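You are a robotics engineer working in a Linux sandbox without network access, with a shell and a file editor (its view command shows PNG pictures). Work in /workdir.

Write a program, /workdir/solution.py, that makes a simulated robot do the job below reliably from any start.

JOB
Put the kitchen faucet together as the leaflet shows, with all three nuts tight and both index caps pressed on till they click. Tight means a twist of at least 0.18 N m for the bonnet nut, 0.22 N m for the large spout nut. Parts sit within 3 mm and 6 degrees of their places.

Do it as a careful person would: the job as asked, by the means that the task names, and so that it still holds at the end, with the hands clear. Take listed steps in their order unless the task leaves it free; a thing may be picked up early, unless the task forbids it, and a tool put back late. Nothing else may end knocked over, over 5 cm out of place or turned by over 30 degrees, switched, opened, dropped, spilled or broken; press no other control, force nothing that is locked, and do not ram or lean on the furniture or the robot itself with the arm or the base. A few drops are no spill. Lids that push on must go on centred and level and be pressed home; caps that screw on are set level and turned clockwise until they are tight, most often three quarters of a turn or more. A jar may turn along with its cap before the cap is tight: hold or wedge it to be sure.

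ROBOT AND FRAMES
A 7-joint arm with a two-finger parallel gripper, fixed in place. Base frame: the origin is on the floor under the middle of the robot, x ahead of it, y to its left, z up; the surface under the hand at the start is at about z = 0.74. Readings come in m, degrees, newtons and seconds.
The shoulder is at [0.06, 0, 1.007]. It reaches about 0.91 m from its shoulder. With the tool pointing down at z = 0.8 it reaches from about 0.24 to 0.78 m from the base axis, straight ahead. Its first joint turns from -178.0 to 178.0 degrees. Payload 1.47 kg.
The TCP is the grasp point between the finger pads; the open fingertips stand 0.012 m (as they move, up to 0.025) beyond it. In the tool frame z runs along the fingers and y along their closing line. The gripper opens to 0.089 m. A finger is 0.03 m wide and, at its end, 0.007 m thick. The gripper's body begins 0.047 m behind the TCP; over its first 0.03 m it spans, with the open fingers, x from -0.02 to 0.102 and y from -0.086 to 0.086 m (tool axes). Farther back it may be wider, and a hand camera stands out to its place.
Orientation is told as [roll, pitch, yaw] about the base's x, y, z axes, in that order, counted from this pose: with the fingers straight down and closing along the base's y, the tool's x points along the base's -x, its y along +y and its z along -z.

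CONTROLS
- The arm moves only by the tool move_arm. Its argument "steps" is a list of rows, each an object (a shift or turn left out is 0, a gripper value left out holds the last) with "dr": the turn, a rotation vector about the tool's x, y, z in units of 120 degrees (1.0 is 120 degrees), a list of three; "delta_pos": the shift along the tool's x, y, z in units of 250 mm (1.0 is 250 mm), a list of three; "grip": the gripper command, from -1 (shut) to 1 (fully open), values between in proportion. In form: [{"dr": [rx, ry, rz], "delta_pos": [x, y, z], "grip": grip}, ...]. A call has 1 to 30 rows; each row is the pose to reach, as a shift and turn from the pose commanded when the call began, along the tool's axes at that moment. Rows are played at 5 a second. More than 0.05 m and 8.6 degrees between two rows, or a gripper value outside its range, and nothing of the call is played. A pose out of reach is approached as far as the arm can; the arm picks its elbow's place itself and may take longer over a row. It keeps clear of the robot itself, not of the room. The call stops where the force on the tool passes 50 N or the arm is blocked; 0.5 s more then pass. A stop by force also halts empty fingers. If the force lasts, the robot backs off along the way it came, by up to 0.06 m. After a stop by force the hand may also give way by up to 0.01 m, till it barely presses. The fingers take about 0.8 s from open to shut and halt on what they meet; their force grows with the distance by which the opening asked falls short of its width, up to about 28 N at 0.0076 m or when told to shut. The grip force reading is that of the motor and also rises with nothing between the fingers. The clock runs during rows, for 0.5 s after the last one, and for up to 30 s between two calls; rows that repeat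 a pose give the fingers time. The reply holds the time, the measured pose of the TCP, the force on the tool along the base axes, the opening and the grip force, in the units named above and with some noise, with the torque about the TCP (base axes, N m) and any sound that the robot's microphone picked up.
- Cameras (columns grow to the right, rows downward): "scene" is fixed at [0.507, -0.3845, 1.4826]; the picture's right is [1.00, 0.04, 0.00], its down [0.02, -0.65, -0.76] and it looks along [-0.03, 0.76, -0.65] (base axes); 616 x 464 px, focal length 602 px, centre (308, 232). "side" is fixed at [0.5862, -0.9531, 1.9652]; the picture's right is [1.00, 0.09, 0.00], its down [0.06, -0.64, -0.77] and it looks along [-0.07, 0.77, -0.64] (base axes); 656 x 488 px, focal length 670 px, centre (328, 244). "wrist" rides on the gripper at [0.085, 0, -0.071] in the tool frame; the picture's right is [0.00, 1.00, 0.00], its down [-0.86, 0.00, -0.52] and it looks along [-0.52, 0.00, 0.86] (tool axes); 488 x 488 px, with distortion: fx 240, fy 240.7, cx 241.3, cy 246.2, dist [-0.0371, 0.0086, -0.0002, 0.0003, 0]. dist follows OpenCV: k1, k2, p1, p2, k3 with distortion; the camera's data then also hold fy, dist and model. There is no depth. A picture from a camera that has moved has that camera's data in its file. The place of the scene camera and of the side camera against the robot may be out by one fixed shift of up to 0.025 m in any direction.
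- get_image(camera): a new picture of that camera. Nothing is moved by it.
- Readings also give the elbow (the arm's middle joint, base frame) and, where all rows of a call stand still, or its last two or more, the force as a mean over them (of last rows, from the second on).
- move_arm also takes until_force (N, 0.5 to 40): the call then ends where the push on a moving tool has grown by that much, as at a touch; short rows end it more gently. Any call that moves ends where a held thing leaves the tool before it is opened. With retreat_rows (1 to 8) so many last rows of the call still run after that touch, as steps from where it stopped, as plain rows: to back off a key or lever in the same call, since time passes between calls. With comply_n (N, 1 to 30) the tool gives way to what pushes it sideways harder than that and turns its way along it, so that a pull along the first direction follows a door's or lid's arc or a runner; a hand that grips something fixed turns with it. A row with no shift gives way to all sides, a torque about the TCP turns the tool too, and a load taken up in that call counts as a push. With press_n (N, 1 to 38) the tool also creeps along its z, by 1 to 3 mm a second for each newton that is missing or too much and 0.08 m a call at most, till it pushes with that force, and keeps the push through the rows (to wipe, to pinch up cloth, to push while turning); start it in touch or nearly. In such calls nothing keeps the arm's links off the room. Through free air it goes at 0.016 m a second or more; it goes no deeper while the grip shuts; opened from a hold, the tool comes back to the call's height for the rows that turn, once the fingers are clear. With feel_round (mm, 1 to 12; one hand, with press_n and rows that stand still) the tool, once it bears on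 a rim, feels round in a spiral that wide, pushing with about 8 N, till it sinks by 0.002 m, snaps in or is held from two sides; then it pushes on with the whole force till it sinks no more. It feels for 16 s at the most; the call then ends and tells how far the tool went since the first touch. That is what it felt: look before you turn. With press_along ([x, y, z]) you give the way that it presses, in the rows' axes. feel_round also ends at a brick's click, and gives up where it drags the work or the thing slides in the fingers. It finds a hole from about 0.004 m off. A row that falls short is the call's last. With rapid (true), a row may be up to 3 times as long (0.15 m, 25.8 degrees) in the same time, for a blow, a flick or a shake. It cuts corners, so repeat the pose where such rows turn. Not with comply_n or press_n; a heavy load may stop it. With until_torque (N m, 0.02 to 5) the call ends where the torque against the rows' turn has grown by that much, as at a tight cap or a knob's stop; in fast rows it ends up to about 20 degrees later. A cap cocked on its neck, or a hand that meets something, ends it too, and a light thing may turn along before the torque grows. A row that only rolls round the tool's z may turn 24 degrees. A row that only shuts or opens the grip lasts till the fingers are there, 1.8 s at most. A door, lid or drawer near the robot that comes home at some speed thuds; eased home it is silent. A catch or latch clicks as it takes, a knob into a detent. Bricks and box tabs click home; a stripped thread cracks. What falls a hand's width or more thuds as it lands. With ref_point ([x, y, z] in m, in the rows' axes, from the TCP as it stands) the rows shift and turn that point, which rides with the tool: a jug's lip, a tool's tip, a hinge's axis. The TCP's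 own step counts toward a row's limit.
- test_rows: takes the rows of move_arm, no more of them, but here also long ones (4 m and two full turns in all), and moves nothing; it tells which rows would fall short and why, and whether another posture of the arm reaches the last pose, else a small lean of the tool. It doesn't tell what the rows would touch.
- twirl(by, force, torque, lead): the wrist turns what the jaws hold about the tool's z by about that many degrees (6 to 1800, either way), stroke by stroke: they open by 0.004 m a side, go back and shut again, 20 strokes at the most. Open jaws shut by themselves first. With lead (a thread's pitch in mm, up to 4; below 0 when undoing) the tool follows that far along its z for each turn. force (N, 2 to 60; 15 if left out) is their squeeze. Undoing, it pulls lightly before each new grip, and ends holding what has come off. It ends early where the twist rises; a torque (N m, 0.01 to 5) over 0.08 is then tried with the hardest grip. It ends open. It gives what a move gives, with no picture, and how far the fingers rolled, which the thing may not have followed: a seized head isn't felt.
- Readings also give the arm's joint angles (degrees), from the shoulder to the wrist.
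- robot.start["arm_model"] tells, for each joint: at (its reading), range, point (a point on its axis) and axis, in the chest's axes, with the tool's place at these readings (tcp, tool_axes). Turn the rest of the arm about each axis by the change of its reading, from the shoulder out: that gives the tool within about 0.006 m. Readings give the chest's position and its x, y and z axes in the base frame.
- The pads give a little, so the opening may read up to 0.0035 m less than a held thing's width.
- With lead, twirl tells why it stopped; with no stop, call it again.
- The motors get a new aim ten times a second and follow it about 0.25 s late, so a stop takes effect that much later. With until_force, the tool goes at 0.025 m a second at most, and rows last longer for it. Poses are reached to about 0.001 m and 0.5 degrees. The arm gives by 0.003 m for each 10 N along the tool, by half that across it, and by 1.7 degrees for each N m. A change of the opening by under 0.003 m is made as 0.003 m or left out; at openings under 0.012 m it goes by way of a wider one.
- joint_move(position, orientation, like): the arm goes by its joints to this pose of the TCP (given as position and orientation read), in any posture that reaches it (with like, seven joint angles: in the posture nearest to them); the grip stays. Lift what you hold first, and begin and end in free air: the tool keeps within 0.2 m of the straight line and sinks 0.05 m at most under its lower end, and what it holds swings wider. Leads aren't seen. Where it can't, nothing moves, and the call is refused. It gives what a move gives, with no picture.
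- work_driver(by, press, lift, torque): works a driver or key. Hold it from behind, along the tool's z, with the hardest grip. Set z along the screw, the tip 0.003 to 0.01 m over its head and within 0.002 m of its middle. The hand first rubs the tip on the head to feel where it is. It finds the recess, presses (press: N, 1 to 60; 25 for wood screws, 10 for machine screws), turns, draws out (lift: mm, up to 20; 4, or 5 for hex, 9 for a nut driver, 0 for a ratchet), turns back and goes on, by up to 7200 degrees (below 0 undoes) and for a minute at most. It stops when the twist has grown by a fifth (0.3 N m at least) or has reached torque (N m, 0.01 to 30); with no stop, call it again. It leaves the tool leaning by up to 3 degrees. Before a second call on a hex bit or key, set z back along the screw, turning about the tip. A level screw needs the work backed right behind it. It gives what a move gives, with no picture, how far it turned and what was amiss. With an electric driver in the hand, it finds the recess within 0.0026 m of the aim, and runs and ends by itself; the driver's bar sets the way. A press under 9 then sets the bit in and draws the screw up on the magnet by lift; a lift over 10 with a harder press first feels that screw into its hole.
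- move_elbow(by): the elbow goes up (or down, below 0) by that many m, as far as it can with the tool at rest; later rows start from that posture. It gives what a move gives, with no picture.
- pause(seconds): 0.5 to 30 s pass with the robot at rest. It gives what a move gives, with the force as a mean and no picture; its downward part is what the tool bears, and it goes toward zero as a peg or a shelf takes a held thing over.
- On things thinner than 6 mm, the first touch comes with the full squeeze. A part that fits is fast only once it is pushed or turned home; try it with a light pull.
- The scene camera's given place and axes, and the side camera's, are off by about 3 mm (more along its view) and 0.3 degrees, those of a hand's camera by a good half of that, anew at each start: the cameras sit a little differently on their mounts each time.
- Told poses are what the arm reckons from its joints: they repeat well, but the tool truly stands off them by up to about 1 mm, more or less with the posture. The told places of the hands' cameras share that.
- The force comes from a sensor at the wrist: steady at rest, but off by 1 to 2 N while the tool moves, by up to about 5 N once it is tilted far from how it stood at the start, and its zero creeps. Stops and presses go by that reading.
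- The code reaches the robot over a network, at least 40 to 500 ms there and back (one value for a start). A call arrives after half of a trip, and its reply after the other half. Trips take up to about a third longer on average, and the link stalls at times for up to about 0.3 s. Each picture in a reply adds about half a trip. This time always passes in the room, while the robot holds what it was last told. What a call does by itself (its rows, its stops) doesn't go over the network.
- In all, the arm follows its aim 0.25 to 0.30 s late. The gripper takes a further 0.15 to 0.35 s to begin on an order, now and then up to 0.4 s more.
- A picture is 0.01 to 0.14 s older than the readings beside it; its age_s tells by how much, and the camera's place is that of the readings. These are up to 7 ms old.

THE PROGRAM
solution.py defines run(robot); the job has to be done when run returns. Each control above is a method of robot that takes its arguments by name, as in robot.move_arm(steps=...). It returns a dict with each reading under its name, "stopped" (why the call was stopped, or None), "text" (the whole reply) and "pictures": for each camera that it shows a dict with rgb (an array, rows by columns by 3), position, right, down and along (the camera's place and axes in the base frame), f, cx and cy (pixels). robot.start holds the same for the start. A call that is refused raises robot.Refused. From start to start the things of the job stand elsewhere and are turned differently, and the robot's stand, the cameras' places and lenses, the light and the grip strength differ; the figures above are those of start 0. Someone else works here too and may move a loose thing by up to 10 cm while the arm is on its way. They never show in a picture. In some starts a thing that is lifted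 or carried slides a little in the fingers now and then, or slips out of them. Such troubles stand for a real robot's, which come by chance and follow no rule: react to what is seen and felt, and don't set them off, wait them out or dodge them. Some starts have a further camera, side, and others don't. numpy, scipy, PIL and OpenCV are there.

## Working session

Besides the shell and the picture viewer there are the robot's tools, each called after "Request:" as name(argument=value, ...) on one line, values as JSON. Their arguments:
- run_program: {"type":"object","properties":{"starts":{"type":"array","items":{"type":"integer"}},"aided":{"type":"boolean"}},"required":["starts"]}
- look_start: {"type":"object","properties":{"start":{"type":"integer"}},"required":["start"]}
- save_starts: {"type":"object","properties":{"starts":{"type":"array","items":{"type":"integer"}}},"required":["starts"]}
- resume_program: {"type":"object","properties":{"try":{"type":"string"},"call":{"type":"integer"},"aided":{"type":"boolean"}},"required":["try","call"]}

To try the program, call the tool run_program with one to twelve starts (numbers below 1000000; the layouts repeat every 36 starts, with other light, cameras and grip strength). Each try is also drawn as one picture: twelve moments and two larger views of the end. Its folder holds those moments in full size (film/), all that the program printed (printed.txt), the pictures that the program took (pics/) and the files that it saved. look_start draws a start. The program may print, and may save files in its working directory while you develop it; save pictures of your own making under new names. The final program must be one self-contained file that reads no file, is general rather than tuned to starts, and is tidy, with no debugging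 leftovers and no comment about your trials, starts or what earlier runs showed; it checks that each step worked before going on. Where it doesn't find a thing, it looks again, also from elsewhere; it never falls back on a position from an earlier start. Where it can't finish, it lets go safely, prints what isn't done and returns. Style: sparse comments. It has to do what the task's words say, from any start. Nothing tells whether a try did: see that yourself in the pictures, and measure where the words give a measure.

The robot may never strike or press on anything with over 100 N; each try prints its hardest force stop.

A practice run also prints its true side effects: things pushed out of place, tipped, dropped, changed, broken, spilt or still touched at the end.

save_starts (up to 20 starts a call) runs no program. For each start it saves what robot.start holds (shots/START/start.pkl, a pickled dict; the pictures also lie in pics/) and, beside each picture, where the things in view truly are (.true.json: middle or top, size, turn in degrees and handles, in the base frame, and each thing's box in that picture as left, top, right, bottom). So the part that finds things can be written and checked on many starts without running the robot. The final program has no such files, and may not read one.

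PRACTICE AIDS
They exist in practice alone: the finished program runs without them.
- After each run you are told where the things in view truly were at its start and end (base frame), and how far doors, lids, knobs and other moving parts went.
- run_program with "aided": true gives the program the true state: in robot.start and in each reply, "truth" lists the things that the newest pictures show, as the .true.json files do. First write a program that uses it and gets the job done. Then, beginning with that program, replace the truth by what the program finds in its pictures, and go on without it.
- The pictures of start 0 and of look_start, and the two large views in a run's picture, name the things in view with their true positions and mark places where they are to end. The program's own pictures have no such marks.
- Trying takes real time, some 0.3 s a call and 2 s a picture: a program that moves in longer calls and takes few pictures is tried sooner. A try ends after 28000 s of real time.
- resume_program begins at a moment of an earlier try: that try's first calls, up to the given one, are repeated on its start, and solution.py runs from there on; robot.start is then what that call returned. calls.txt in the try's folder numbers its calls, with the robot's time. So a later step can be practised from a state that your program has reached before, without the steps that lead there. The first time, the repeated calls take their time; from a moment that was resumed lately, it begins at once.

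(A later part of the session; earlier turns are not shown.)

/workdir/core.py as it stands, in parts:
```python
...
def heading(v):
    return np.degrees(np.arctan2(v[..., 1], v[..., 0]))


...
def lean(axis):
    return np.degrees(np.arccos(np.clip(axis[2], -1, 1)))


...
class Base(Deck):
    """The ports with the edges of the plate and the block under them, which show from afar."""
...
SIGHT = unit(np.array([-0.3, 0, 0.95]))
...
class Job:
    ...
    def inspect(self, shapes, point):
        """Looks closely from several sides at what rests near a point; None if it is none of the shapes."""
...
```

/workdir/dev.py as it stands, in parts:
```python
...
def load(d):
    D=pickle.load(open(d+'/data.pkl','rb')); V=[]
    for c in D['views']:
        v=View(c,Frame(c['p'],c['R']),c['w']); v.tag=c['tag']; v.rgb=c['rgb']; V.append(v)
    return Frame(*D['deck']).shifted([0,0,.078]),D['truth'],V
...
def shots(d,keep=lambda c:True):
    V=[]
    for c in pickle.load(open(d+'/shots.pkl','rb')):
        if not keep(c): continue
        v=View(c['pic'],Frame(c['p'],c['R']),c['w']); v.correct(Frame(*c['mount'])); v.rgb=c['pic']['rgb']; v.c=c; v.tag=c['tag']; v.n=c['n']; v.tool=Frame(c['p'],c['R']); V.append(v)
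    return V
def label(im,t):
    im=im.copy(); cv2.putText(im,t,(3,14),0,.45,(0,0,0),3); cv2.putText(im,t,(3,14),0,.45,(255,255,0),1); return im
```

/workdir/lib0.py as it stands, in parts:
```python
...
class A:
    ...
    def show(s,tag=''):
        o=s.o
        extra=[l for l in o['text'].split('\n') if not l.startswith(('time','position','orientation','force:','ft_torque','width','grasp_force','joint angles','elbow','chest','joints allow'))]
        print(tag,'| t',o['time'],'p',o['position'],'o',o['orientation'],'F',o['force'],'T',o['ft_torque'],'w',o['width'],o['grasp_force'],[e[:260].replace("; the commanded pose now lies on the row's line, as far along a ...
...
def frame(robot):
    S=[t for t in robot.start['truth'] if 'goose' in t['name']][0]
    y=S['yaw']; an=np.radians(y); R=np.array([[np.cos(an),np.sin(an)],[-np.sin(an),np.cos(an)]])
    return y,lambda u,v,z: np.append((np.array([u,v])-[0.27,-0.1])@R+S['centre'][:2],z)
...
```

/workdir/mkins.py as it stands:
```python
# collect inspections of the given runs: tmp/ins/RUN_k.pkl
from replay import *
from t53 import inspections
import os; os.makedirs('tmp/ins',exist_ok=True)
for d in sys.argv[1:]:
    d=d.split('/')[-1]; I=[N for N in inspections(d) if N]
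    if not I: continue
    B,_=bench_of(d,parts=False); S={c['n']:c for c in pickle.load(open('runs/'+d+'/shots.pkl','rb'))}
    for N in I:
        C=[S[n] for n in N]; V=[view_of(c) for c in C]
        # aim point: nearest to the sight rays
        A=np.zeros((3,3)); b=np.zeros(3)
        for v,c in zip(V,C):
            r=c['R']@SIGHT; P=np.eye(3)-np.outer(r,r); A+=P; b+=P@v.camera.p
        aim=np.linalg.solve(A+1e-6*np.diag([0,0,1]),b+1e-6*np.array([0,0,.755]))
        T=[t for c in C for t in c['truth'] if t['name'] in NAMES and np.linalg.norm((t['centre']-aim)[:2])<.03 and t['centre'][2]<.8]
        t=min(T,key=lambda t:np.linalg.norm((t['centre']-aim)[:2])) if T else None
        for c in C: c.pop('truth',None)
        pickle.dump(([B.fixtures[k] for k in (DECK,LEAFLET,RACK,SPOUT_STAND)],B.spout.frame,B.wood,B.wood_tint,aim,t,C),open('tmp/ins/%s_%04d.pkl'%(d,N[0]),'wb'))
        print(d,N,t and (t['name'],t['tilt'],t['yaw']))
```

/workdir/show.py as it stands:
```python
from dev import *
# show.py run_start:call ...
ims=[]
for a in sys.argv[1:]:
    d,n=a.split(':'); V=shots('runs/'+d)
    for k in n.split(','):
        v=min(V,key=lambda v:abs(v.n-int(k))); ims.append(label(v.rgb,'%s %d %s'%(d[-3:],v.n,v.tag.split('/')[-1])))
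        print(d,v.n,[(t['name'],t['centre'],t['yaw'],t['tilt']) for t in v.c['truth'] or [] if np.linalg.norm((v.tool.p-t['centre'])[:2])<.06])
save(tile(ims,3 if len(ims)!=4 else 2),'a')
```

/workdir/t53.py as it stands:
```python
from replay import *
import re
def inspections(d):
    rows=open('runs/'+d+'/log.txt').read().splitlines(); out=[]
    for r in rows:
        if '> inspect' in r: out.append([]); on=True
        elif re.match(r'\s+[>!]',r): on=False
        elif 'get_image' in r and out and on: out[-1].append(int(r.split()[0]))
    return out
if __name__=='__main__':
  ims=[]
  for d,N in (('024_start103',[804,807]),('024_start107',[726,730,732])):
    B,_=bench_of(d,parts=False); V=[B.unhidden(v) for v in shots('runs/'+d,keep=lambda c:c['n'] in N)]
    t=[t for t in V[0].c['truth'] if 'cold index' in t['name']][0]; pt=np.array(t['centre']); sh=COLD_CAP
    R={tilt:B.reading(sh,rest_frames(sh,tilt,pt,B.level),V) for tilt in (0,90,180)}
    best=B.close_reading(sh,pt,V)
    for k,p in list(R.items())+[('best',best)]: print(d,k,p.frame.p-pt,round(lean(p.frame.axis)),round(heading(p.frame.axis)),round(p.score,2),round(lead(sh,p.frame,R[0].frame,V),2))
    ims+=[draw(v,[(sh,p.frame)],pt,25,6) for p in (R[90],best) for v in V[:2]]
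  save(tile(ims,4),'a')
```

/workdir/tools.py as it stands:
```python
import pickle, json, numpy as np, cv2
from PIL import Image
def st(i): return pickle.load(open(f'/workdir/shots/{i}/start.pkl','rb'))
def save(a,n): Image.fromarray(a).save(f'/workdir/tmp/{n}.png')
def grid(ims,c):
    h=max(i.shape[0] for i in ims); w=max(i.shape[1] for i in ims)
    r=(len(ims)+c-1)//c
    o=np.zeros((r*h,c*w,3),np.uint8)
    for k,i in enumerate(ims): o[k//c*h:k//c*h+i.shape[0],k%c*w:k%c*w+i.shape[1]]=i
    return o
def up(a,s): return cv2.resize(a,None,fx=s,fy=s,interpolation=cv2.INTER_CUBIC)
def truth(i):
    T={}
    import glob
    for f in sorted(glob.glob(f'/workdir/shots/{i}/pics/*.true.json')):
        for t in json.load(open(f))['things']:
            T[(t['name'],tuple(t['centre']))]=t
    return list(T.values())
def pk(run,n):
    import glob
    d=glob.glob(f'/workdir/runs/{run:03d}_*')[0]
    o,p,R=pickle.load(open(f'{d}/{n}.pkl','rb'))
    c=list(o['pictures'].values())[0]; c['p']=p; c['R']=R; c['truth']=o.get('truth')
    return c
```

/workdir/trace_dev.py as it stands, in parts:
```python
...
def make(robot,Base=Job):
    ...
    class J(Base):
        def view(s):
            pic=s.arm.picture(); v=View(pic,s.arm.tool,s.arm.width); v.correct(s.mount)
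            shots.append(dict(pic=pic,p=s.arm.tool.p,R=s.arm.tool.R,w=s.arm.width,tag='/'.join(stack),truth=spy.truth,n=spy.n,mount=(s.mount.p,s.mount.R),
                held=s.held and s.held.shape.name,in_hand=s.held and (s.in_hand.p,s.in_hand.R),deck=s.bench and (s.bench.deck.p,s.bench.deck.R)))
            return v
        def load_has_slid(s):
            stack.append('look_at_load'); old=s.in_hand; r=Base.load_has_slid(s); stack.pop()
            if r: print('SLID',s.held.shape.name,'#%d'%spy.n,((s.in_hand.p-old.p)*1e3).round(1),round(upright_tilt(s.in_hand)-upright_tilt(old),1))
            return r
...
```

Request:
run_program(starts=[72,73,75,78,79,81,82,84], aided=true)

```text
start 72: the program ran to its end; ended at 1757 s after 928 calls; force stops 0; side effects: faucet hot on the floor; picture: runs/025_start72/film.png
truly, at the start (base frame, m): hot cartridge middle [0.434, 0.635, 0.777], turned -82.0 degrees; faucet knob middle [0.247, 0.4, 0.752], turned -109.0 degrees; cold cartridge middle [0.389, 0.391, 0.777], turned -98.0 degrees; faucet knob middle [0.546, 0.166, 0.752], turned 4.0 degrees; spout bushing middle [0.484, 0.208, 0.756], turned 122.0 degrees; gooseneck spout middle [0.71, 0.101, 0.852], turned -45.0 degrees; bonnet nut middle [0.417, 0.547, 0.752], turned -176.0 degrees; hot index cap middle [0.306, 0.603, 0.747], turned 79.0 degrees; bonnet nut middle [0.464, 0.14, 0.752], turned -40.0 degrees; cold index cap middle [0.56, 0.09, 0.747], turned -165.0 degrees; large spout nut middle [0.405, 0.283, 0.751], turned -150.0 degrees
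truly, at the end (base frame, m): hot cartridge middle [0.517, 0.171, 0.015], turned 68.0 degrees; faucet knob middle [0.247, 0.4, 0.752], turned -109.0 degrees; cold cartridge middle [0.572, 0.274, 0.827], turned -99.0 degrees; faucet knob middle [0.546, 0.166, 0.752], turned 4.0 degrees; spout bushing middle [0.54, 0.328, 0.812], turned 131.0 degrees; gooseneck spout middle [0.71, 0.101, 0.852], turned -45.0 degrees; bonnet nut middle [0.298, 0.395, 0.758], turned 68.0 degrees; hot index cap middle [0.306, 0.603, 0.747], turned 79.0 degrees; bonnet nut middle [0.613, 0.257, 0.826], turned -6.0 degrees; cold index cap middle [0.56, 0.09, 0.747], turned -165.0 degrees; large spout nut middle [0.541, 0.329, 0.82], turned -179.0 degrees
truly, parts that move: vise jaw slides from 0 (shut) to 33 (open) mm: 0 at the start, 0 to 0 on the way, 0 at the end; vise crank turns from 0 (shut) to 1980 (open) degrees: 0 at the start, 0 to 0 on the way, 0 at the end
-- hot cartridge hot 15: Trouble: the hot cartridge slipped out of the fingers [#55 insert].
Trouble: the hot cartridge was not found [#77 fetch].
Trouble: the hot cartridge is not on its port [#101 press_home].
Trouble: the hot cartridge was not found [#125 fetch].
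Trouble: the hot cartridge was not found [#148 fetch].
FAILED 111
-- cold cartridge cold 16: Trouble: the cold cartridge slipped out of the fingers [#167 insert].
Trouble: the cold cartridge was not found [#184 fetch].
Trouble: the cold cartridge is not on its port [#207 press_home].
Trouble: the cold cartridge was not found [#226 fetch].
Trouble: the cold cartridge was not found [#243 fetch].
FAILED 94
-- bushing middle None: ok 24
-- bonnet nut hot 14: Trouble: the bonnet nut slipped out of the fingers [#286 sink].
Trouble: the bonnet nut is not under the fingers [#320 still_there].
Trouble: the bonnet nut is not under the fingers [#355 still_there].
Trouble: the bonnet nut is not under the fingers [#390 still_there].
Trouble: the bonnet nut is not under the fingers [#425 still_there].
FAILED 157
-- bonnet nut cold 18: Trouble: the bonnet nut slipped out of the fingers [#449 sink].
Trouble: the bonnet nut is not under the fingers [#512 still_there].
Trouble: the bonnet nut is not under the fingers [#575 still_there].
Trouble: the bonnet nut is not under the fingers [#639 still_there].
Trouble: the bonnet nut is not under the fingers [#704 still_there].
FAILED 278
-- large nut middle None: Trouble: the large nut slipped out of the fingers [#720 pick].
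ok 219
calls 928 time 1757 cpu 243 pics 301

start 73: the program ran to its end; ended at 3676 s after 1623 calls; force stops 0; side effects: faucet knob0 on the floor; picture: runs/025_start73/film.png
truly, at the start (base frame, m): hot cartridge middle [0.466, 0.271, 0.777], turned -68.0 degrees; faucet knob middle [0.298, 0.344, 0.752], turned -9.0 degrees; cold cartridge middle [0.389, 0.502, 0.777], turned 16.0 degrees; faucet knob middle [0.781, 0.142, 0.752], turned 36.0 degrees; spout bushing middle [0.592, 0.13, 0.756], turned 126.0 degrees; gooseneck spout middle [0.78, 0.031, 0.852], turned -45.0 degrees; bonnet nut middle [0.379, 0.241, 0.752], turned -163.0 degrees; hot index cap middle [0.502, 0.467, 0.747], turned 162.0 degrees; bonnet nut middle [0.614, 0.016, 0.752], turned 152.0 degrees; cold index cap middle [0.66, 0.093, 0.747], turned 29.0 degrees; large spout nut middle [0.508, 0.09, 0.751], turned 9.0 degrees
truly, at the end (base frame, m): 
truly, parts that move: vise jaw slides from 0 (shut) to 33 (open) mm: 0 at the start, 0 to 0 on the way, 0 at the end
-- hot cartridge hot 7: Trouble: the hot cartridge slipped out of the fingers [#48 insert].
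ok 70
-- cold cartridge cold 11: Trouble: the cold cartridge slipped out of the fingers [#118 insert].
ok 70
-- bushing middle 8: Trouble: the bushing slipped out of the fingers [#187 insert].
Trouble: the bushing cannot be gripped where it lies [#208 pick].
Trouble: the bushing cannot be gripped where it lies [#230 pick].
Trouble: the bushing cannot be gripped where it lies [#252 pick].
Trouble: the bushing cannot be gripped where it lies [#274 pick].
FAILED 102
-- bonnet nut hot 13: Trouble: the bonnet nut slipped out of the fingers [#291 insert].
Trouble: the bonnet nut did not go into its place [#358 sink].
Trouble: the bonnet nut did not go into its place [#434 sink].
Trouble: the bonnet nut did not go into its place [#511 sink].
Trouble: the bonnet nut did not go into its place [#582 sink].
FAILED 307
-- bonnet nut cold 16: Trouble: the bonnet nut slipped out of the fingers [#610 insert].
Trouble: the bonnet nut was not found [#643 fetch].
ok 227
-- large nut middle None: ok 159
-- knob hot 15: Trouble: the knob slipped out of the fingers [#991 insert].
Trouble: the knob slid off its place [#1063 sink].
Trouble: the knob slid off its place [#1136 sink].
Trouble: the knob did not go into its place [#1212 sink].
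Trouble: the knob did not go into its place [#1285 sink].
FAILED 310
-- knob cold 4: Trouble: the knob slipped out of the fingers [#1311 pick].
ok 111
-- cold cap cold 7: Trouble: the cold cap slipped out of the fingers [#1420 insert].
Trouble: the cold cap cannot be gripped where it lies [#1469 pick].
Trouble: the cold cap cannot be gripped where it lies [#1512 pick].
Trouble: the cold cap cannot be gripped where it lies [#1570 pick].
Trouble: the cold cap cannot be gripped where it lies [#1618 pick].
FAILED 215
calls 1623 time 3676 cpu 390 pics 445

start 75: the program ran to its end; ended at 3085 s after 1617 calls; force stops 0; side effects: none; picture: runs/025_start75/film.png
truly, at the start (base frame, m): hot cartridge middle [0.293, 0.401, 0.777], turned 1.0 degrees; faucet knob middle [0.439, 0.362, 0.752], turned 117.0 degrees; cold cartridge middle [0.449, 0.435, 0.777], turned -131.0 degrees; faucet knob middle [0.781, -0.002, 0.752], turned -175.0 degrees; spout bushing middle [0.507, 0.57, 0.756], turned 176.0 degrees; gooseneck spout middle [0.78, 0.101, 0.852], turned -45.0 degrees; bonnet nut middle [0.383, 0.299, 0.752], turned 167.0 degrees; hot index cap middle [0.467, 0.521, 0.747], turned 163.0 degrees; bonnet nut middle [0.58, 0.136, 0.752], turned 109.0 degrees; cold index cap middle [0.636, 0.03, 0.747], turned -75.0 degrees; large spout nut middle [0.49, 0.244, 0.751], turned -118.0 degrees
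truly, at the end (base frame, m): hot cartridge middle [0.418, 0.392, 0.754], turned 104.0 degrees; faucet knob middle [0.684, 0.257, 0.845], turned -116.0 degrees; cold cartridge middle [0.684, 0.257, 0.831], turned -146.0 degrees; faucet knob middle [0.781, -0.002, 0.752], turned -175.0 degrees; spout bushing middle [0.566, 0.536, 0.759], turned -4.0 degrees; gooseneck spout middle [0.78, 0.101, 0.852], turned -45.0 degrees; bonnet nut middle [0.54, 0.401, 0.821], turned -170.0 degrees; hot index cap middle [0.467, 0.521, 0.747], turned 163.0 degrees; bonnet nut middle [0.684, 0.257, 0.821], turned 100.0 degrees; cold index cap middle [0.475, 0.273, 0.749], turned 70.0 degrees; large spout nut middle [0.612, 0.329, 0.82], turned -120.0 degrees
truly, parts that move: vise jaw slides from 0 (shut) to 33 (open) mm: 0 at the start, 0 to 0 on the way, 0 at the end; vise crank turns from 0 (shut) to 1980 (open) degrees: 0 at the start, 0 to 0 on the way, 0 at the end
-- hot cartridge hot 13: Trouble: the hot cartridge slipped out of the fingers [#53 insert].
Trouble: the fingers met something on the way to the hot cartridge [#87 pick].
Trouble: the hot cartridge is not under the fingers [#133 still_there].
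Trouble: the fingers met something on the way to the hot cartridge [#168 pick].
Trouble: the hot cartridge is not under the fingers [#203 still_there].
FAILED 167
-- cold cartridge cold 21: ok 34
-- bushing middle 5: Trouble: the bushing slipped out of the fingers [#254 insert].
Trouble: the bushing was not gripped properly [#295 pick].
Trouble: the bushing cannot be gripped where it lies [#327 pick].
Trouble: the bushing cannot be gripped where it lies [#363 pick].
Trouble: the bushing cannot be gripped where it lies [#395 pick].
FAILED 157
-- bonnet nut hot None: ok 155
-- bonnet nut cold None: ok 150
-- large nut middle None: ok 160
-- knob cold 16: Trouble: the knob slipped out of the fingers [#876 insert].
ok 99
-- cold cap cold 9: Trouble: the cold cap slipped out of the fingers [#978 insert].
Trouble: the cold cap could not be turned upright [#1137 fetch].
Trouble: the cold cap could not be turned upright [#1294 fetch].
Trouble: the cold cap could not be turned upright [#1455 fetch].
Trouble: the cold cap could not be turned upright [#1612 fetch].
FAILED 652
calls 1617 time 3085 cpu 254 pics 369

start 78: the program ran to its end; ended at 2136 s after 1237 calls; force stops 0; side effects: none; picture: runs/025_start78/film.png
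truly, at the start (base frame, m): hot cartridge middle [0.409, 0.276, 0.777], turned 138.0 degrees; faucet knob middle [0.189, 0.433, 0.752], turned 12.0 degrees; cold cartridge middle [0.274, 0.327, 0.777], turned 164.0 degrees; faucet knob middle [0.723, -0.057, 0.752], turned -104.0 degrees; spout bushing middle [0.438, 0.436, 0.756], turned 113.0 degrees; gooseneck spout middle [0.745, 0.066, 0.852], turned -45.0 degrees; bonnet nut middle [0.692, 0.106, 0.752], turned 112.0 degrees; hot index cap middle [0.49, 0.106, 0.747], turned -100.0 degrees; bonnet nut middle [0.387, 0.221, 0.752], turned -60.0 degrees; cold index cap middle [0.559, 0.056, 0.747], turned 109.0 degrees; large spout nut middle [0.513, 0.189, 0.751], turned -45.0 degrees; faucet leaflet middle [0.683, 0.428, 0.873], turned -49.0 degrees
truly, at the end (base frame, m): hot cartridge middle [0.505, 0.365, 0.831], turned -124.0 degrees; faucet knob middle [0.504, 0.365, 0.845], turned -57.0 degrees; cold cartridge middle [0.649, 0.221, 0.831], turned 167.0 degrees; faucet knob middle [0.648, 0.221, 0.845], turned 11.0 degrees; spout bushing middle [0.499, 0.466, 0.755], turned -102.0 degrees; gooseneck spout middle [0.745, 0.066, 0.852], turned -45.0 degrees; bonnet nut middle [0.648, 0.221, 0.821], turned 128.0 degrees; hot index cap middle [0.505, 0.365, 0.865], turned -75.0 degrees; bonnet nut middle [0.505, 0.365, 0.821], turned -123.0 degrees; cold index cap middle [0.649, 0.221, 0.865], turned 124.0 degrees; large spout nut middle [0.576, 0.293, 0.82], turned -61.0 degrees
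truly, parts that move: vise jaw slides from 0 (shut) to 33 (open) mm: 0 at the start, 0 to 0 on the way, 0 at the end
-- hot cartridge hot 8: Trouble: the hot cartridge slipped out of the fingers [#49 insert].
Trouble: the hot cartridge is not under the fingers [#84 still_there].
ok 140
-- cold cartridge cold 17: Trouble: the cold cartridge slipped out of the fingers [#190 insert].
ok 69
-- bushing middle 2: Trouble: the bushing slipped out of the fingers [#259 pick].
Trouble: the fingers met something on the way to the bushing [#292 pick].
Trouble: the bushing is not under the fingers [#328 still_there].
Trouble: the bushing is not under the fingers [#365 still_there].
Trouble: the bushing is not under the fingers [#402 still_there].
FAILED 159
-- bonnet nut hot 12: Trouble: the bonnet nut slipped out of the fingers [#420 insert].
ok 189
-- bonnet nut cold None: ok 161
-- large nut middle 2: Trouble: the large nut slipped out of the fingers [#767 pick].
ok 195
-- knob hot 20: Trouble: the knob slipped out of the fingers [#964 insert].
Trouble: the knob slipped out of the fingers [#1000 pick].
ok 130
-- knob cold 7: Trouble: the knob slipped out of the fingers [#1102 insert].
Trouble: the knob is not where it was [#1125 pick].
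ok 104
-- hot cap hot None: ok 25
-- cold cap cold None: ok 26
calls 1237 time 2136 cpu 186 pics 242

start 79: the program ran to its end; ended at 1219 s after 769 calls; force stops 0; side effects: none; picture: runs/025_start79/film.png
truly, at the start (base frame, m): hot cartridge middle [0.506, 0.41, 0.777], turned 59.0 degrees; faucet knob middle [0.544, 0.049, 0.752], turned 72.0 degrees; cold cartridge middle [0.484, 0.485, 0.777], turned 28.0 degrees; faucet knob middle [0.793, -0.048, 0.752], turned 80.0 degrees; spout bushing middle [0.471, 0.249, 0.756], turned 180.0 degrees; gooseneck spout middle [0.78, 0.031, 0.852], turned -45.0 degrees; bonnet nut middle [0.651, -0.007, 0.752], turned 0.0 degrees; hot index cap middle [0.337, 0.27, 0.747], turned -175.0 degrees; bonnet nut middle [0.412, 0.343, 0.752], turned -39.0 degrees; cold index cap middle [0.7, 0.076, 0.747], turned -146.0 degrees; large spout nut middle [0.57, 0.144, 0.751], turned 115.0 degrees
truly, at the end (base frame, m): hot cartridge middle [0.54, 0.33, 0.831], turned 47.0 degrees; faucet knob middle [0.54, 0.33, 0.845], turned 103.0 degrees; cold cartridge middle [0.66, 0.238, 0.827], turned 13.0 degrees; faucet knob middle [0.793, -0.048, 0.752], turned 80.0 degrees; spout bushing middle [0.472, 0.292, 0.756], turned -21.0 degrees; gooseneck spout middle [0.78, 0.031, 0.852], turned -45.0 degrees; bonnet nut middle [0.683, 0.186, 0.821], turned -73.0 degrees; hot index cap middle [0.54, 0.33, 0.865], turned 177.0 degrees; bonnet nut middle [0.54, 0.33, 0.821], turned -5.0 degrees; cold index cap middle [0.7, 0.076, 0.747], turned -146.0 degrees; large spout nut middle [0.612, 0.258, 0.825], turned 175.0 degrees
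truly, parts that move: vise jaw slides from 0 (shut) to 33 (open) mm: 0 at the start, 0 to 0 on the way, 0 at the end
-- hot cartridge hot None: ok 27
-- cold cartridge cold 19: Trouble: the cold cartridge slipped out of the fingers [#77 insert].
Trouble: the cold cartridge was not found [#94 fetch].
Trouble: the cold cartridge is not on its port [#117 press_home].
Trouble: the cold cartridge was not found [#136 fetch].
Trouble: the cold cartridge was not found [#153 fetch].
FAILED 93
-- bushing middle 5: Trouble: the bushing is not under the fingers [#160 still_there].
Trouble: the bushing slipped out of the fingers [#192 insert].
Trouble: the bushing cannot be gripped where it lies [#215 pick].
Trouble: the bushing cannot be gripped where it lies [#237 pick].
Trouble: the bushing cannot be gripped where it lies [#259 pick].
FAILED 105
-- bonnet nut hot None: ok 145
-- bonnet nut cold 10: Trouble: the bonnet nut slipped out of the fingers [#422 insert].
ok 196
-- large nut middle None: Trouble: the fingers met the large nut [#627 tighten].
Trouble: the fingers met the large nut [#647 tighten].
Trouble: the fingers met the large nut [#669 tighten].
Trouble: the fingers met the large nut [#691 tighten].
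Trouble: the fingers met the large nut [#713 tighten].
FAILED 112
-- knob hot None: ok 26
-- hot cap hot None: ok 25
calls 769 time 1219 cpu 80 pics 150

start 81: the program ran to its end; ended at 2168 s after 1107 calls; force stops 0; side effects: none; picture: runs/025_start81/film.png
truly, at the start (base frame, m): hot cartridge middle [0.359, 0.442, 0.777], turned -99.0 degrees; faucet knob middle [0.466, 0.712, 0.752], turned 119.0 degrees; cold cartridge middle [0.327, 0.508, 0.777], turned 84.0 degrees; faucet knob middle [0.464, 0.26, 0.752], turned -139.0 degrees; spout bushing middle [0.264, 0.44, 0.756], turned -164.0 degrees; gooseneck spout middle [0.71, 0.172, 0.852], turned -45.0 degrees; bonnet nut middle [0.43, 0.383, 0.752], turned -58.0 degrees; hot index cap middle [0.517, 0.194, 0.747], turned 99.0 degrees; bonnet nut middle [0.384, 0.3, 0.752], turned 0.0 degrees; cold index cap middle [0.597, 0.083, 0.747], turned 164.0 degrees; large spout nut middle [0.63, 0.191, 0.751], turned 129.0 degrees; faucet leaflet middle [0.663, 0.514, 0.873], turned -48.0 degrees
truly, at the end (base frame, m): hot cartridge middle [0.469, 0.471, 0.831], turned -100.0 degrees; faucet knob middle [0.466, 0.712, 0.752], turned 119.0 degrees; cold cartridge middle [0.495, 0.283, 0.755], turned 19.0 degrees; faucet knob middle [0.469, 0.471, 0.845], turned 12.0 degrees; spout bushing middle [0.242, 0.384, 0.756], turned 175.0 degrees; gooseneck spout middle [0.71, 0.172, 0.852], turned -45.0 degrees; bonnet nut middle [0.469, 0.471, 0.821], turned -113.0 degrees; hot index cap middle [0.271, 0.41, 0.747], turned -28.0 degrees; bonnet nut middle [0.613, 0.328, 0.821], turned 5.0 degrees; cold index cap middle [0.597, 0.083, 0.747], turned 164.0 degrees; large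 spout nut middle [0.541, 0.399, 0.82], turned -169.0 degrees
truly, parts that move: vise jaw slides from 0 (shut) to 33 (open) mm: 0 at the start, 0 to 0 on the way, 0 at the end
-- hot cartridge hot 12: ok 30
-- cold cartridge cold 18: Trouble: the cold cartridge slipped out of the fingers [#84 insert].
Trouble: the cold cartridge cannot be gripped where it lies [#109 pick].
Trouble: the cold cartridge cannot be gripped where it lies [#135 pick].
Trouble: the cold cartridge cannot be gripped where it lies [#161 pick].
Trouble: the cold cartridge cannot be gripped where it lies [#187 pick].
FAILED 120
-- bushing middle 9: Trouble: the bushing slipped out of the fingers [#203 insert].
Trouble: the bushing cannot be gripped where it lies [#224 pick].
Trouble: the bushing cannot be gripped where it lies [#254 pick].
Trouble: the bushing cannot be gripped where it lies [#276 pick].
Trouble: the bushing cannot be gripped where it lies [#298 pick].
FAILED 110
-- bonnet nut hot None: ok 155
-- bonnet nut cold 17: Trouble: the bonnet nut slipped out of the fingers [#472 sink].
Trouble: the bonnet nut was not found [#528 fetch].
ok 261
-- large nut middle None: Trouble: the large nut slipped out of the fingers [#731 insert].
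ok 195
-- knob hot 17: Trouble: the knob slipped out of the fingers [#926 insert].
ok 65
-- hot cap hot 16: Trouble: the hot cap slipped out of the fingers [#991 insert].
Trouble: the hot cap cannot be gripped where it lies [#1012 pick].
Trouble: the hot cap cannot be gripped where it lies [#1042 pick].
Trouble: the hot cap cannot be gripped where it lies [#1072 pick].
Trouble: the hot cap cannot be gripped where it lies [#1102 pick].
FAILED 127
calls 1107 time 2168 cpu 281 pics 249

start 82: the program ran to its end; ended at 1770 s after 1038 calls; force stops 0; side effects: none; picture: runs/025_start82/film.png
truly, at the start (base frame, m): hot cartridge middle [0.461, 0.319, 0.777], turned -19.0 degrees; faucet knob middle [0.32, 0.309, 0.752], turned 53.0 degrees; cold cartridge middle [0.527, 0.452, 0.777], turned -54.0 degrees; faucet knob middle [0.58, 0.152, 0.752], turned 59.0 degrees; spout bushing middle [0.656, 0.022, 0.756], turned 142.0 degrees; gooseneck spout middle [0.816, -0.005, 0.852], turned -45.0 degrees; bonnet nut middle [0.372, 0.478, 0.752], turned -60.0 degrees; hot index cap middle [0.493, 0.27, 0.747], turned -130.0 degrees; bonnet nut middle [0.748, 0.023, 0.752], turned 90.0 degrees; cold index cap middle [0.593, 0.043, 0.747], turned 92.0 degrees; large spout nut middle [0.438, 0.197, 0.751], turned 92.0 degrees
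truly, at the end (base frame, m): 
truly, parts that move: vise jaw slides from 0 (shut) to 33 (open) mm: 0 at the start, 0 to 0 on the way, 0 at the end
-- hot cartridge hot 5: Trouble: the hot cartridge slipped out of the fingers [#57 pick].
Trouble: the hot cartridge is not home [#123 press_home].
Trouble: the hot cartridge is not home [#151 press_home].
Trouble: the hot cartridge is not home [#179 press_home].
Trouble: the hot cartridge is not home [#207 press_home].
FAILED 165
-- cold cartridge cold 13: Trouble: the cold cartridge slipped out of the fingers [#222 pick].
Trouble: the cold cartridge slipped out of the fingers [#265 insert].
Trouble: the cold cartridge is not home [#353 press_home].
Trouble: the cold cartridge is not home [#380 press_home].
Trouble: the cold cartridge is not home [#407 press_home].
FAILED 199
-- bushing middle 5: Trouble: the bushing slipped out of the fingers [#423 insert].
Trouble: the bushing cannot be gripped where it lies [#447 pick].
Trouble: the bushing cannot be gripped where it lies [#476 pick].
Trouble: the bushing cannot be gripped where it lies [#500 pick].
Trouble: the bushing cannot be gripped where it lies [#525 pick].
FAILED 117
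-- bonnet nut hot 14: Trouble: the bonnet nut slipped out of the fingers [#541 insert].
ok 187
-- bonnet nut cold None: ok 162
-- large nut middle None: ok 159
calls 1038 time 1770 cpu 116 pics 178

start 84: the program ran to its end; ended at 2769 s after 1345 calls; force stops 0; side effects: faucet knob1 on the floor; picture: runs/025_start84/film.png
truly, at the start (base frame, m): hot cartridge middle [0.392, 0.445, 0.777], turned 77.0 degrees; faucet knob middle [0.278, 0.504, 0.752], turned -120.0 degrees; cold cartridge middle [0.211, 0.565, 0.777], turned 26.0 degrees; faucet knob middle [0.665, 0.236, 0.752], turned -155.0 degrees; spout bushing middle [0.463, 0.39, 0.756], turned -33.0 degrees; gooseneck spout middle [0.745, 0.207, 0.852], turned -45.0 degrees; bonnet nut middle [0.407, 0.535, 0.752], turned -72.0 degrees; hot index cap middle [0.457, 0.692, 0.747], turned -95.0 degrees; bonnet nut middle [0.624, 0.153, 0.752], turned -172.0 degrees; cold index cap middle [0.592, 0.286, 0.747], turned -166.0 degrees; large spout nut middle [0.539, 0.244, 0.751], turned 41.0 degrees
truly, at the end (base frame, m): hot cartridge middle [0.505, 0.507, 0.831], turned 69.0 degrees; faucet knob middle [0.504, 0.507, 0.845], turned 130.0 degrees; cold cartridge middle [0.648, 0.363, 0.831], turned 175.0 degrees; faucet knob middle [0.615, -2.189, 0.022], turned 59.0 degrees; spout bushing middle [0.577, 0.436, 0.812], turned -45.0 degrees; gooseneck spout middle [0.745, 0.207, 0.852], turned -45.0 degrees; bonnet nut middle [0.505, 0.507, 0.821], turned -173.0 degrees; hot index cap middle [0.505, 0.507, 0.865], turned -109.0 degrees; bonnet nut middle [0.648, 0.363, 0.821], turned 179.0 degrees; cold index cap middle [0.592, 0.286, 0.747], turned -166.0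 degrees; large spout nut middle [0.575, 0.442, 0.827], turned 45.0 degrees
truly, parts that move: vise jaw slides from 0 (shut) to 33 (open) mm: 0 at the start, 0 to 0 on the way, 0 at the end
-- hot cartridge hot None: ok 27
-- cold cartridge cold 2: Trouble: the cold cartridge slipped out of the fingers [#82 pick].
ok 93
-- bushing middle 15: ok 41
-- bonnet nut hot None: ok 154
-- bonnet nut cold 12: Trouble: the bonnet nut slipped out of the fingers [#372 insert].
ok 258
-- large nut middle 16: Trouble: the large nut slipped out of the fingers [#632 sink].
Trouble: the large nut is not where it was [#675 spot_again].
Trouble: the large nut is not on its port [#757 tighten].
Trouble: the large nut was not found [#792 fetch].
Trouble: the large nut was not found [#844 fetch].
FAILED 231
-- knob hot 8: Trouble: the knob slipped out of the fingers [#860 insert].
ok 111
-- knob cold 14: Trouble: the knob slipped out of the fingers [#979 insert].
Trouble: the knob was not found [#1032 fetch].
Trouble: the knob is not on its port [#1109 press_home].
Trouble: the knob was not found [#1152 fetch].
Trouble: the knob was not found [#1204 fetch].
FAILED 248
-- hot cap hot 17: Trouble: the hot cap slipped out of the fingers [#1224 sink].
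Trouble: the hot cap was not found [#1278 fetch].
ok 136
calls 1345 time 2768 cpu 334 pics 352
```

```bash
cd /workdir && python mkins.py runs/025_start* | tr -d "'" | sed 's/025_start//' | grep -v ", 0, " | sed -E 's/ \[([0-9]+).*\]/ \1/; s/faucet |spout |index //' | paste -sd';' | fold -w 230
```

```text
72 305 (bonnet nut, 90, 68.0);72 340 (bonnet nut, 90, 68.0);72 375 (bonnet nut, 90, 68.0);72 410 (bonnet nut, 90, 68.0);72 468 (bonnet nut, 90, 68.0);72 478 None;72 482 None;72 486 None;72 490 None;72 494 None;72 498 None;72 502 N
one;72 532 (bonnet nut, 90, 68.0);72 541 None;72 545 None;72 549 None;72 553 None;72 557 None;72 561 None;72 565 None;72 595 (bonnet nut, 90, 68.0);72 604 None;72 608 None;72 612 None;72 616 None;72 621 None;72 625 None;72 629 Non
e;72 659 (bonnet nut, 90, 68.0);72 669 None;72 673 None;72 677 None;72 681 None;72 685 None;72 689 None;72 694 None;72 739 (bonnet nut, 90, 68.0);72 749 None;72 755 None;72 759 None;72 763 None;72 767 None;72 771 None;72 775 None;
73 67 (hot cartridge, 81, -43.0);73 138 (cold cartridge, 66, 168.0);73 206 None;73 228 None;73 250 None;73 272 None;73 310 None;73 314 None;73 318 None;73 322 None;73 326 None;73 385 None;73 389 None;73 393 None;73 399 None;73 403
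 None;73 407 None;73 461 None;73 465 None;73 469 None;73 473 None;73 477 None;73 481 None;73 485 None;73 538 None;73 542 None;73 546 None;73 550 None;73 554 None;73 558 None;73 592 None;73 629 None;73 633 None;73 637 None;73 641 N
one;73 663 None;73 667 None;73 671 None;73 677 None;73 1010 None;73 1014 None;73 1018 None;73 1022 None;73 1026 None;73 1090 None;73 1095 None;73 1101 None;73 1106 None;73 1112 None;73 1116 None;73 1163 None;73 1167 None;73 1171 N
one;73 1175 None;73 1179 None;73 1183 None;73 1187 None;73 1239 None;73 1243 None;73 1247 None;73 1251 None;73 1255 None;73 1259 None;73 1295 None;73 1330 None;73 1334 None;73 1338 None;73 1342 None;73 1346 None;73 1350 None;73 13
71 None;73 1439 None;73 1444 None;73 1448 None;73 1452 None;73 1457 None;73 1461 None;73 1489 None;73 1494 None;73 1500 None;73 1504 None;73 1532 None;73 1536 None;73 1540 None;73 1544 None;73 1548 None;73 1552 None;73 1556 None;7
3 1560 None;73 1590 None;73 1594 None;73 1598 None;73 1602 None;73 1606 None;73 1610 None;75 72 (hot cartridge, 81, 101.0);75 108 (hot cartridge, 81, 104.0);75 154 (hot cartridge, 81, 104.0);75 189 (hot cartridge, 81, 104.0);75 27
3 (hot cartridge, 81, 104.0);75 316 (hot cartridge, 81, 104.0);75 325 (bushing, 180, -4.0);75 351 (hot cartridge, 81, 104.0);75 360 None;75 383 (hot cartridge, 81, 104.0);75 392 None;75 894 (hot cartridge, 81, 104.0);75 903 (knob,
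 180, 163.0);75 927 (knob, 90, -117.0);75 997 None;75 1001 (hot cartridge, 81, 104.0);75 1010 (cold cap, 89, -82.0);75 1036 (cold cap, 90, 63.0);75 1062 (cold cap, 90, 63.0);75 1088 (cold cap, 90, 63.0);75 1114 (cold cap, 88, 70.0
);75 1158 (hot cartridge, 81, 104.0);75 1167 (cold cap, 88, 71.0);75 1193 (cold cap, 88, 71.0);75 1219 (cold cap, 88, 70.0);75 1245 (cold cap, 88, 70.0);75 1271 (cold cap, 88, 71.0);75 1315 (bushing, 180, -4.0);75 1319 (hot cartri
dge, 81, 104.0);75 1328 (cold cap, 88, 70.0);75 1354 (cold cap, 88, 70.0);75 1380 (cold cap, 88, 70.0);75 1406 (cold cap, 88, 71.0);75 1432 (cold cap, 88, 70.0);75 1476 (hot cartridge, 81, 104.0);75 1485 (cold cap, 88, 70.0);75 15
11 (cold cap, 88, 70.0);75 1537 (cold cap, 88, 70.0);75 1563 (cold cap, 88, 71.0);75 1589 (cold cap, 88, 70.0);78 30 None;78 68 (hot cartridge, 81, 132.0);78 105 (hot cartridge, 81, 142.0);78 133 (hot cartridge, 81, 162.0);78 209 
(cold cartridge, 81, 61.0);78 279 (bushing, 80, -102.0);78 314 (bushing, 80, -102.0);78 350 (bushing, 80, -102.0);78 387 (bushing, 80, -102.0);78 984 (knob, 180, -160.0);78 1021 (knob, 90, 113.0);78 1048 (knob, 90, -124.0);78 1123
 None;78 1146 (knob, 90, -125.0);79 213 (bushing, 180, -21.0);79 235 (bushing, 180, -21.0);79 257 (bushing, 180, -21.0);79 441 None;81 30 None;81 103 (cold cartridge, 81, 20.0);81 129 (cold cartridge, 81, 20.0);81 155 (cold cartri
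dge, 81, 20.0);81 181 (cold cartridge, 81, 20.0);81 222 (bushing, 180, -110.0);81 244 (cold cartridge, 81, 20.0);81 252 (bushing, 180, -110.0);81 274 (bushing, 180, -110.0);81 296 (bushing, 180, -110.0);81 491 None;81 495 None;81 
499 None;81 504 None;81 518 None;81 522 None;81 526 None;81 548 None;81 552 None;81 556 None;81 560 None;81 564 None;81 573 None;81 1010 (hot cap, 180, -28.0);81 1032 (cold cartridge, 81, 19.0);81 1040 (hot cap, 180, -28.0);81 106
2 (cold cartridge, 81, 19.0);81 1070 (hot cap, 180, -28.0);81 1092 (cold cartridge, 81, 19.0);81 1100 (hot cap, 180, -28.0);82 76 (hot cartridge, 81, -24.0);82 242 (cold cartridge, 81, 16.0);82 287 (cold cartridge, 90, 120.0);82 3
13 (cold cartridge, 81, 27.0);82 443 None;82 473 None;82 497 None;82 521 None;82 560 None;84 101 (cold cartridge, 81, -17.0);84 126 (cold cartridge, 81, -92.0);84 415 (bonnet nut, 90, -105.0);84 651 None;84 660 None;84 664 None;84
 696 None;84 700 None;84 704 None;84 708 None;84 712 None;84 716 None;84 720 None;84 728 None;84 778 None;84 782 None;84 786 None;84 790 None;84 812 None;84 821 None;84 825 None;84 829 None;84 833 None;84 837 None;84 841 None;84 8
79 None;84 883 None;84 891 None;84 899 None;84 922 (knob, 90, -105.0);84 960 None;84 998 None;84 1006 None;84 1014 None;84 1018 None;84 1022 None;84 1026 None;84 1030 None;84 1052 None;84 1056 None;84 1060 None;84 1064 None;84 107
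5 None;84 1079 None;84 1087 None;84 1098 None;84 1130 None;84 1138 None;84 1142 None;84 1146 None;84 1150 None;84 1172 None;84 1181 None;84 1190 None;84 1194 None;84 1198 None;84 1202 None;84 1243 None;84 1251 None;84 1259 None;84
 1263 None;84 1267 None;84 1272 None;84 1276 None;84 1298 None;84 1302 None;84 1306 None;84 1310 None;84 1314 None;84 1324 None;84 1328 None;84 1332 None
```

```bash
cd /workdir && python - <<'E'
s=open('mkins.py').read()
s=s.replace("r=c['R']@SIGHT; P=np.eye(3)-np.outer(r,r); A+=P; b+=P@v.camera.p","r=c['R'][:,1]; P=np.outer(r,r); A+=P; b+=P@v.camera.p\n            r=c['R']@SIGHT; P=(np.eye(3)-np.outer(r,r))*1e-3; A+=P; b+=P@v.camera.p")
s=s.replace("aim=np.linalg.solve(A+1e-6*np.diag([0,0,1]),b+1e-6*np.array([0,0,.755]))","aim=C[0].get('aim'); aim=np.linalg.solve(A+np.diag([0,0,1]),b+np.array([0,0,.755])) if aim is None else aim")
open('mkins.py','w').write(s)
s=open('trace_dev.py').read()
s=s.replace("n=spy.n,mount=","n=spy.n,aim=getattr(s,'aim',None),mount=")
s=s.replace("        def load_has_slid(s):","""        def inspect(s,shapes,point):
            s.aim=point; r=Base.inspect(s,shapes,point)
            print('      seen',r and (r.shape.name,round(lean(r.frame.axis)),round(heading(r.frame.axis)),round(r.score,2)),point,file=spy.log); return r
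        def load_has_slid(s):""")
open('trace_dev.py','w').write(s)
E
rm tmp/ins/025*; python mkins.py runs/025_start* > tmp/o1.txt; grep -c None tmp/o1.txt; grep -vc None tmp/o1.txt; ls runs/025_start73/ runs/025_start73/film | head -30; python show.py 025_start73:208,1441,293 025_start82:445,125,355 025_start72:172 025_start79:90 025_start84:650 | cut -c1-200
```

```text
215
127
runs/025_start73/:
calls.txt
film
film.png
log.txt
pics
printed.txt
shots.pkl
solution.py

runs/025_start73/film:
00_0s.png
01_77s.png
02_165s.png
03_339s.png
04_658s.png
05_922s.png
06_1279s.png
07_1747s.png
08_2400s.png
09_2813s.png
10_3284s.png
11_3676s.png
```

```bash
cd /workdir && cat > show.py <<'E'
from dev import *
# show.py run_start:call,call ...
ims=[]
for a in sys.argv[1:]:
    d,n=a.split(':'); S=pickle.load(open('runs/'+d+'/shots.pkl','rb'))
    for k in n.split(','):
        c=min(S,key=lambda c:abs(c['n']-int(k))); ims.append(label(c['pic']['rgb'],'%s %d %s'%(d.split('start')[1],c['n'],c['tag'].split('/')[-1])))
    del S
save(tile(ims,3 if len(ims)!=4 else 2),'a')
E
python show.py 025_start73:206,1439,340 025_start82:443,145,375 025_start72:172 025_start79:90 025_start84:651; grep -c . runs/025_start73/printed.txt
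```

```text
35
```

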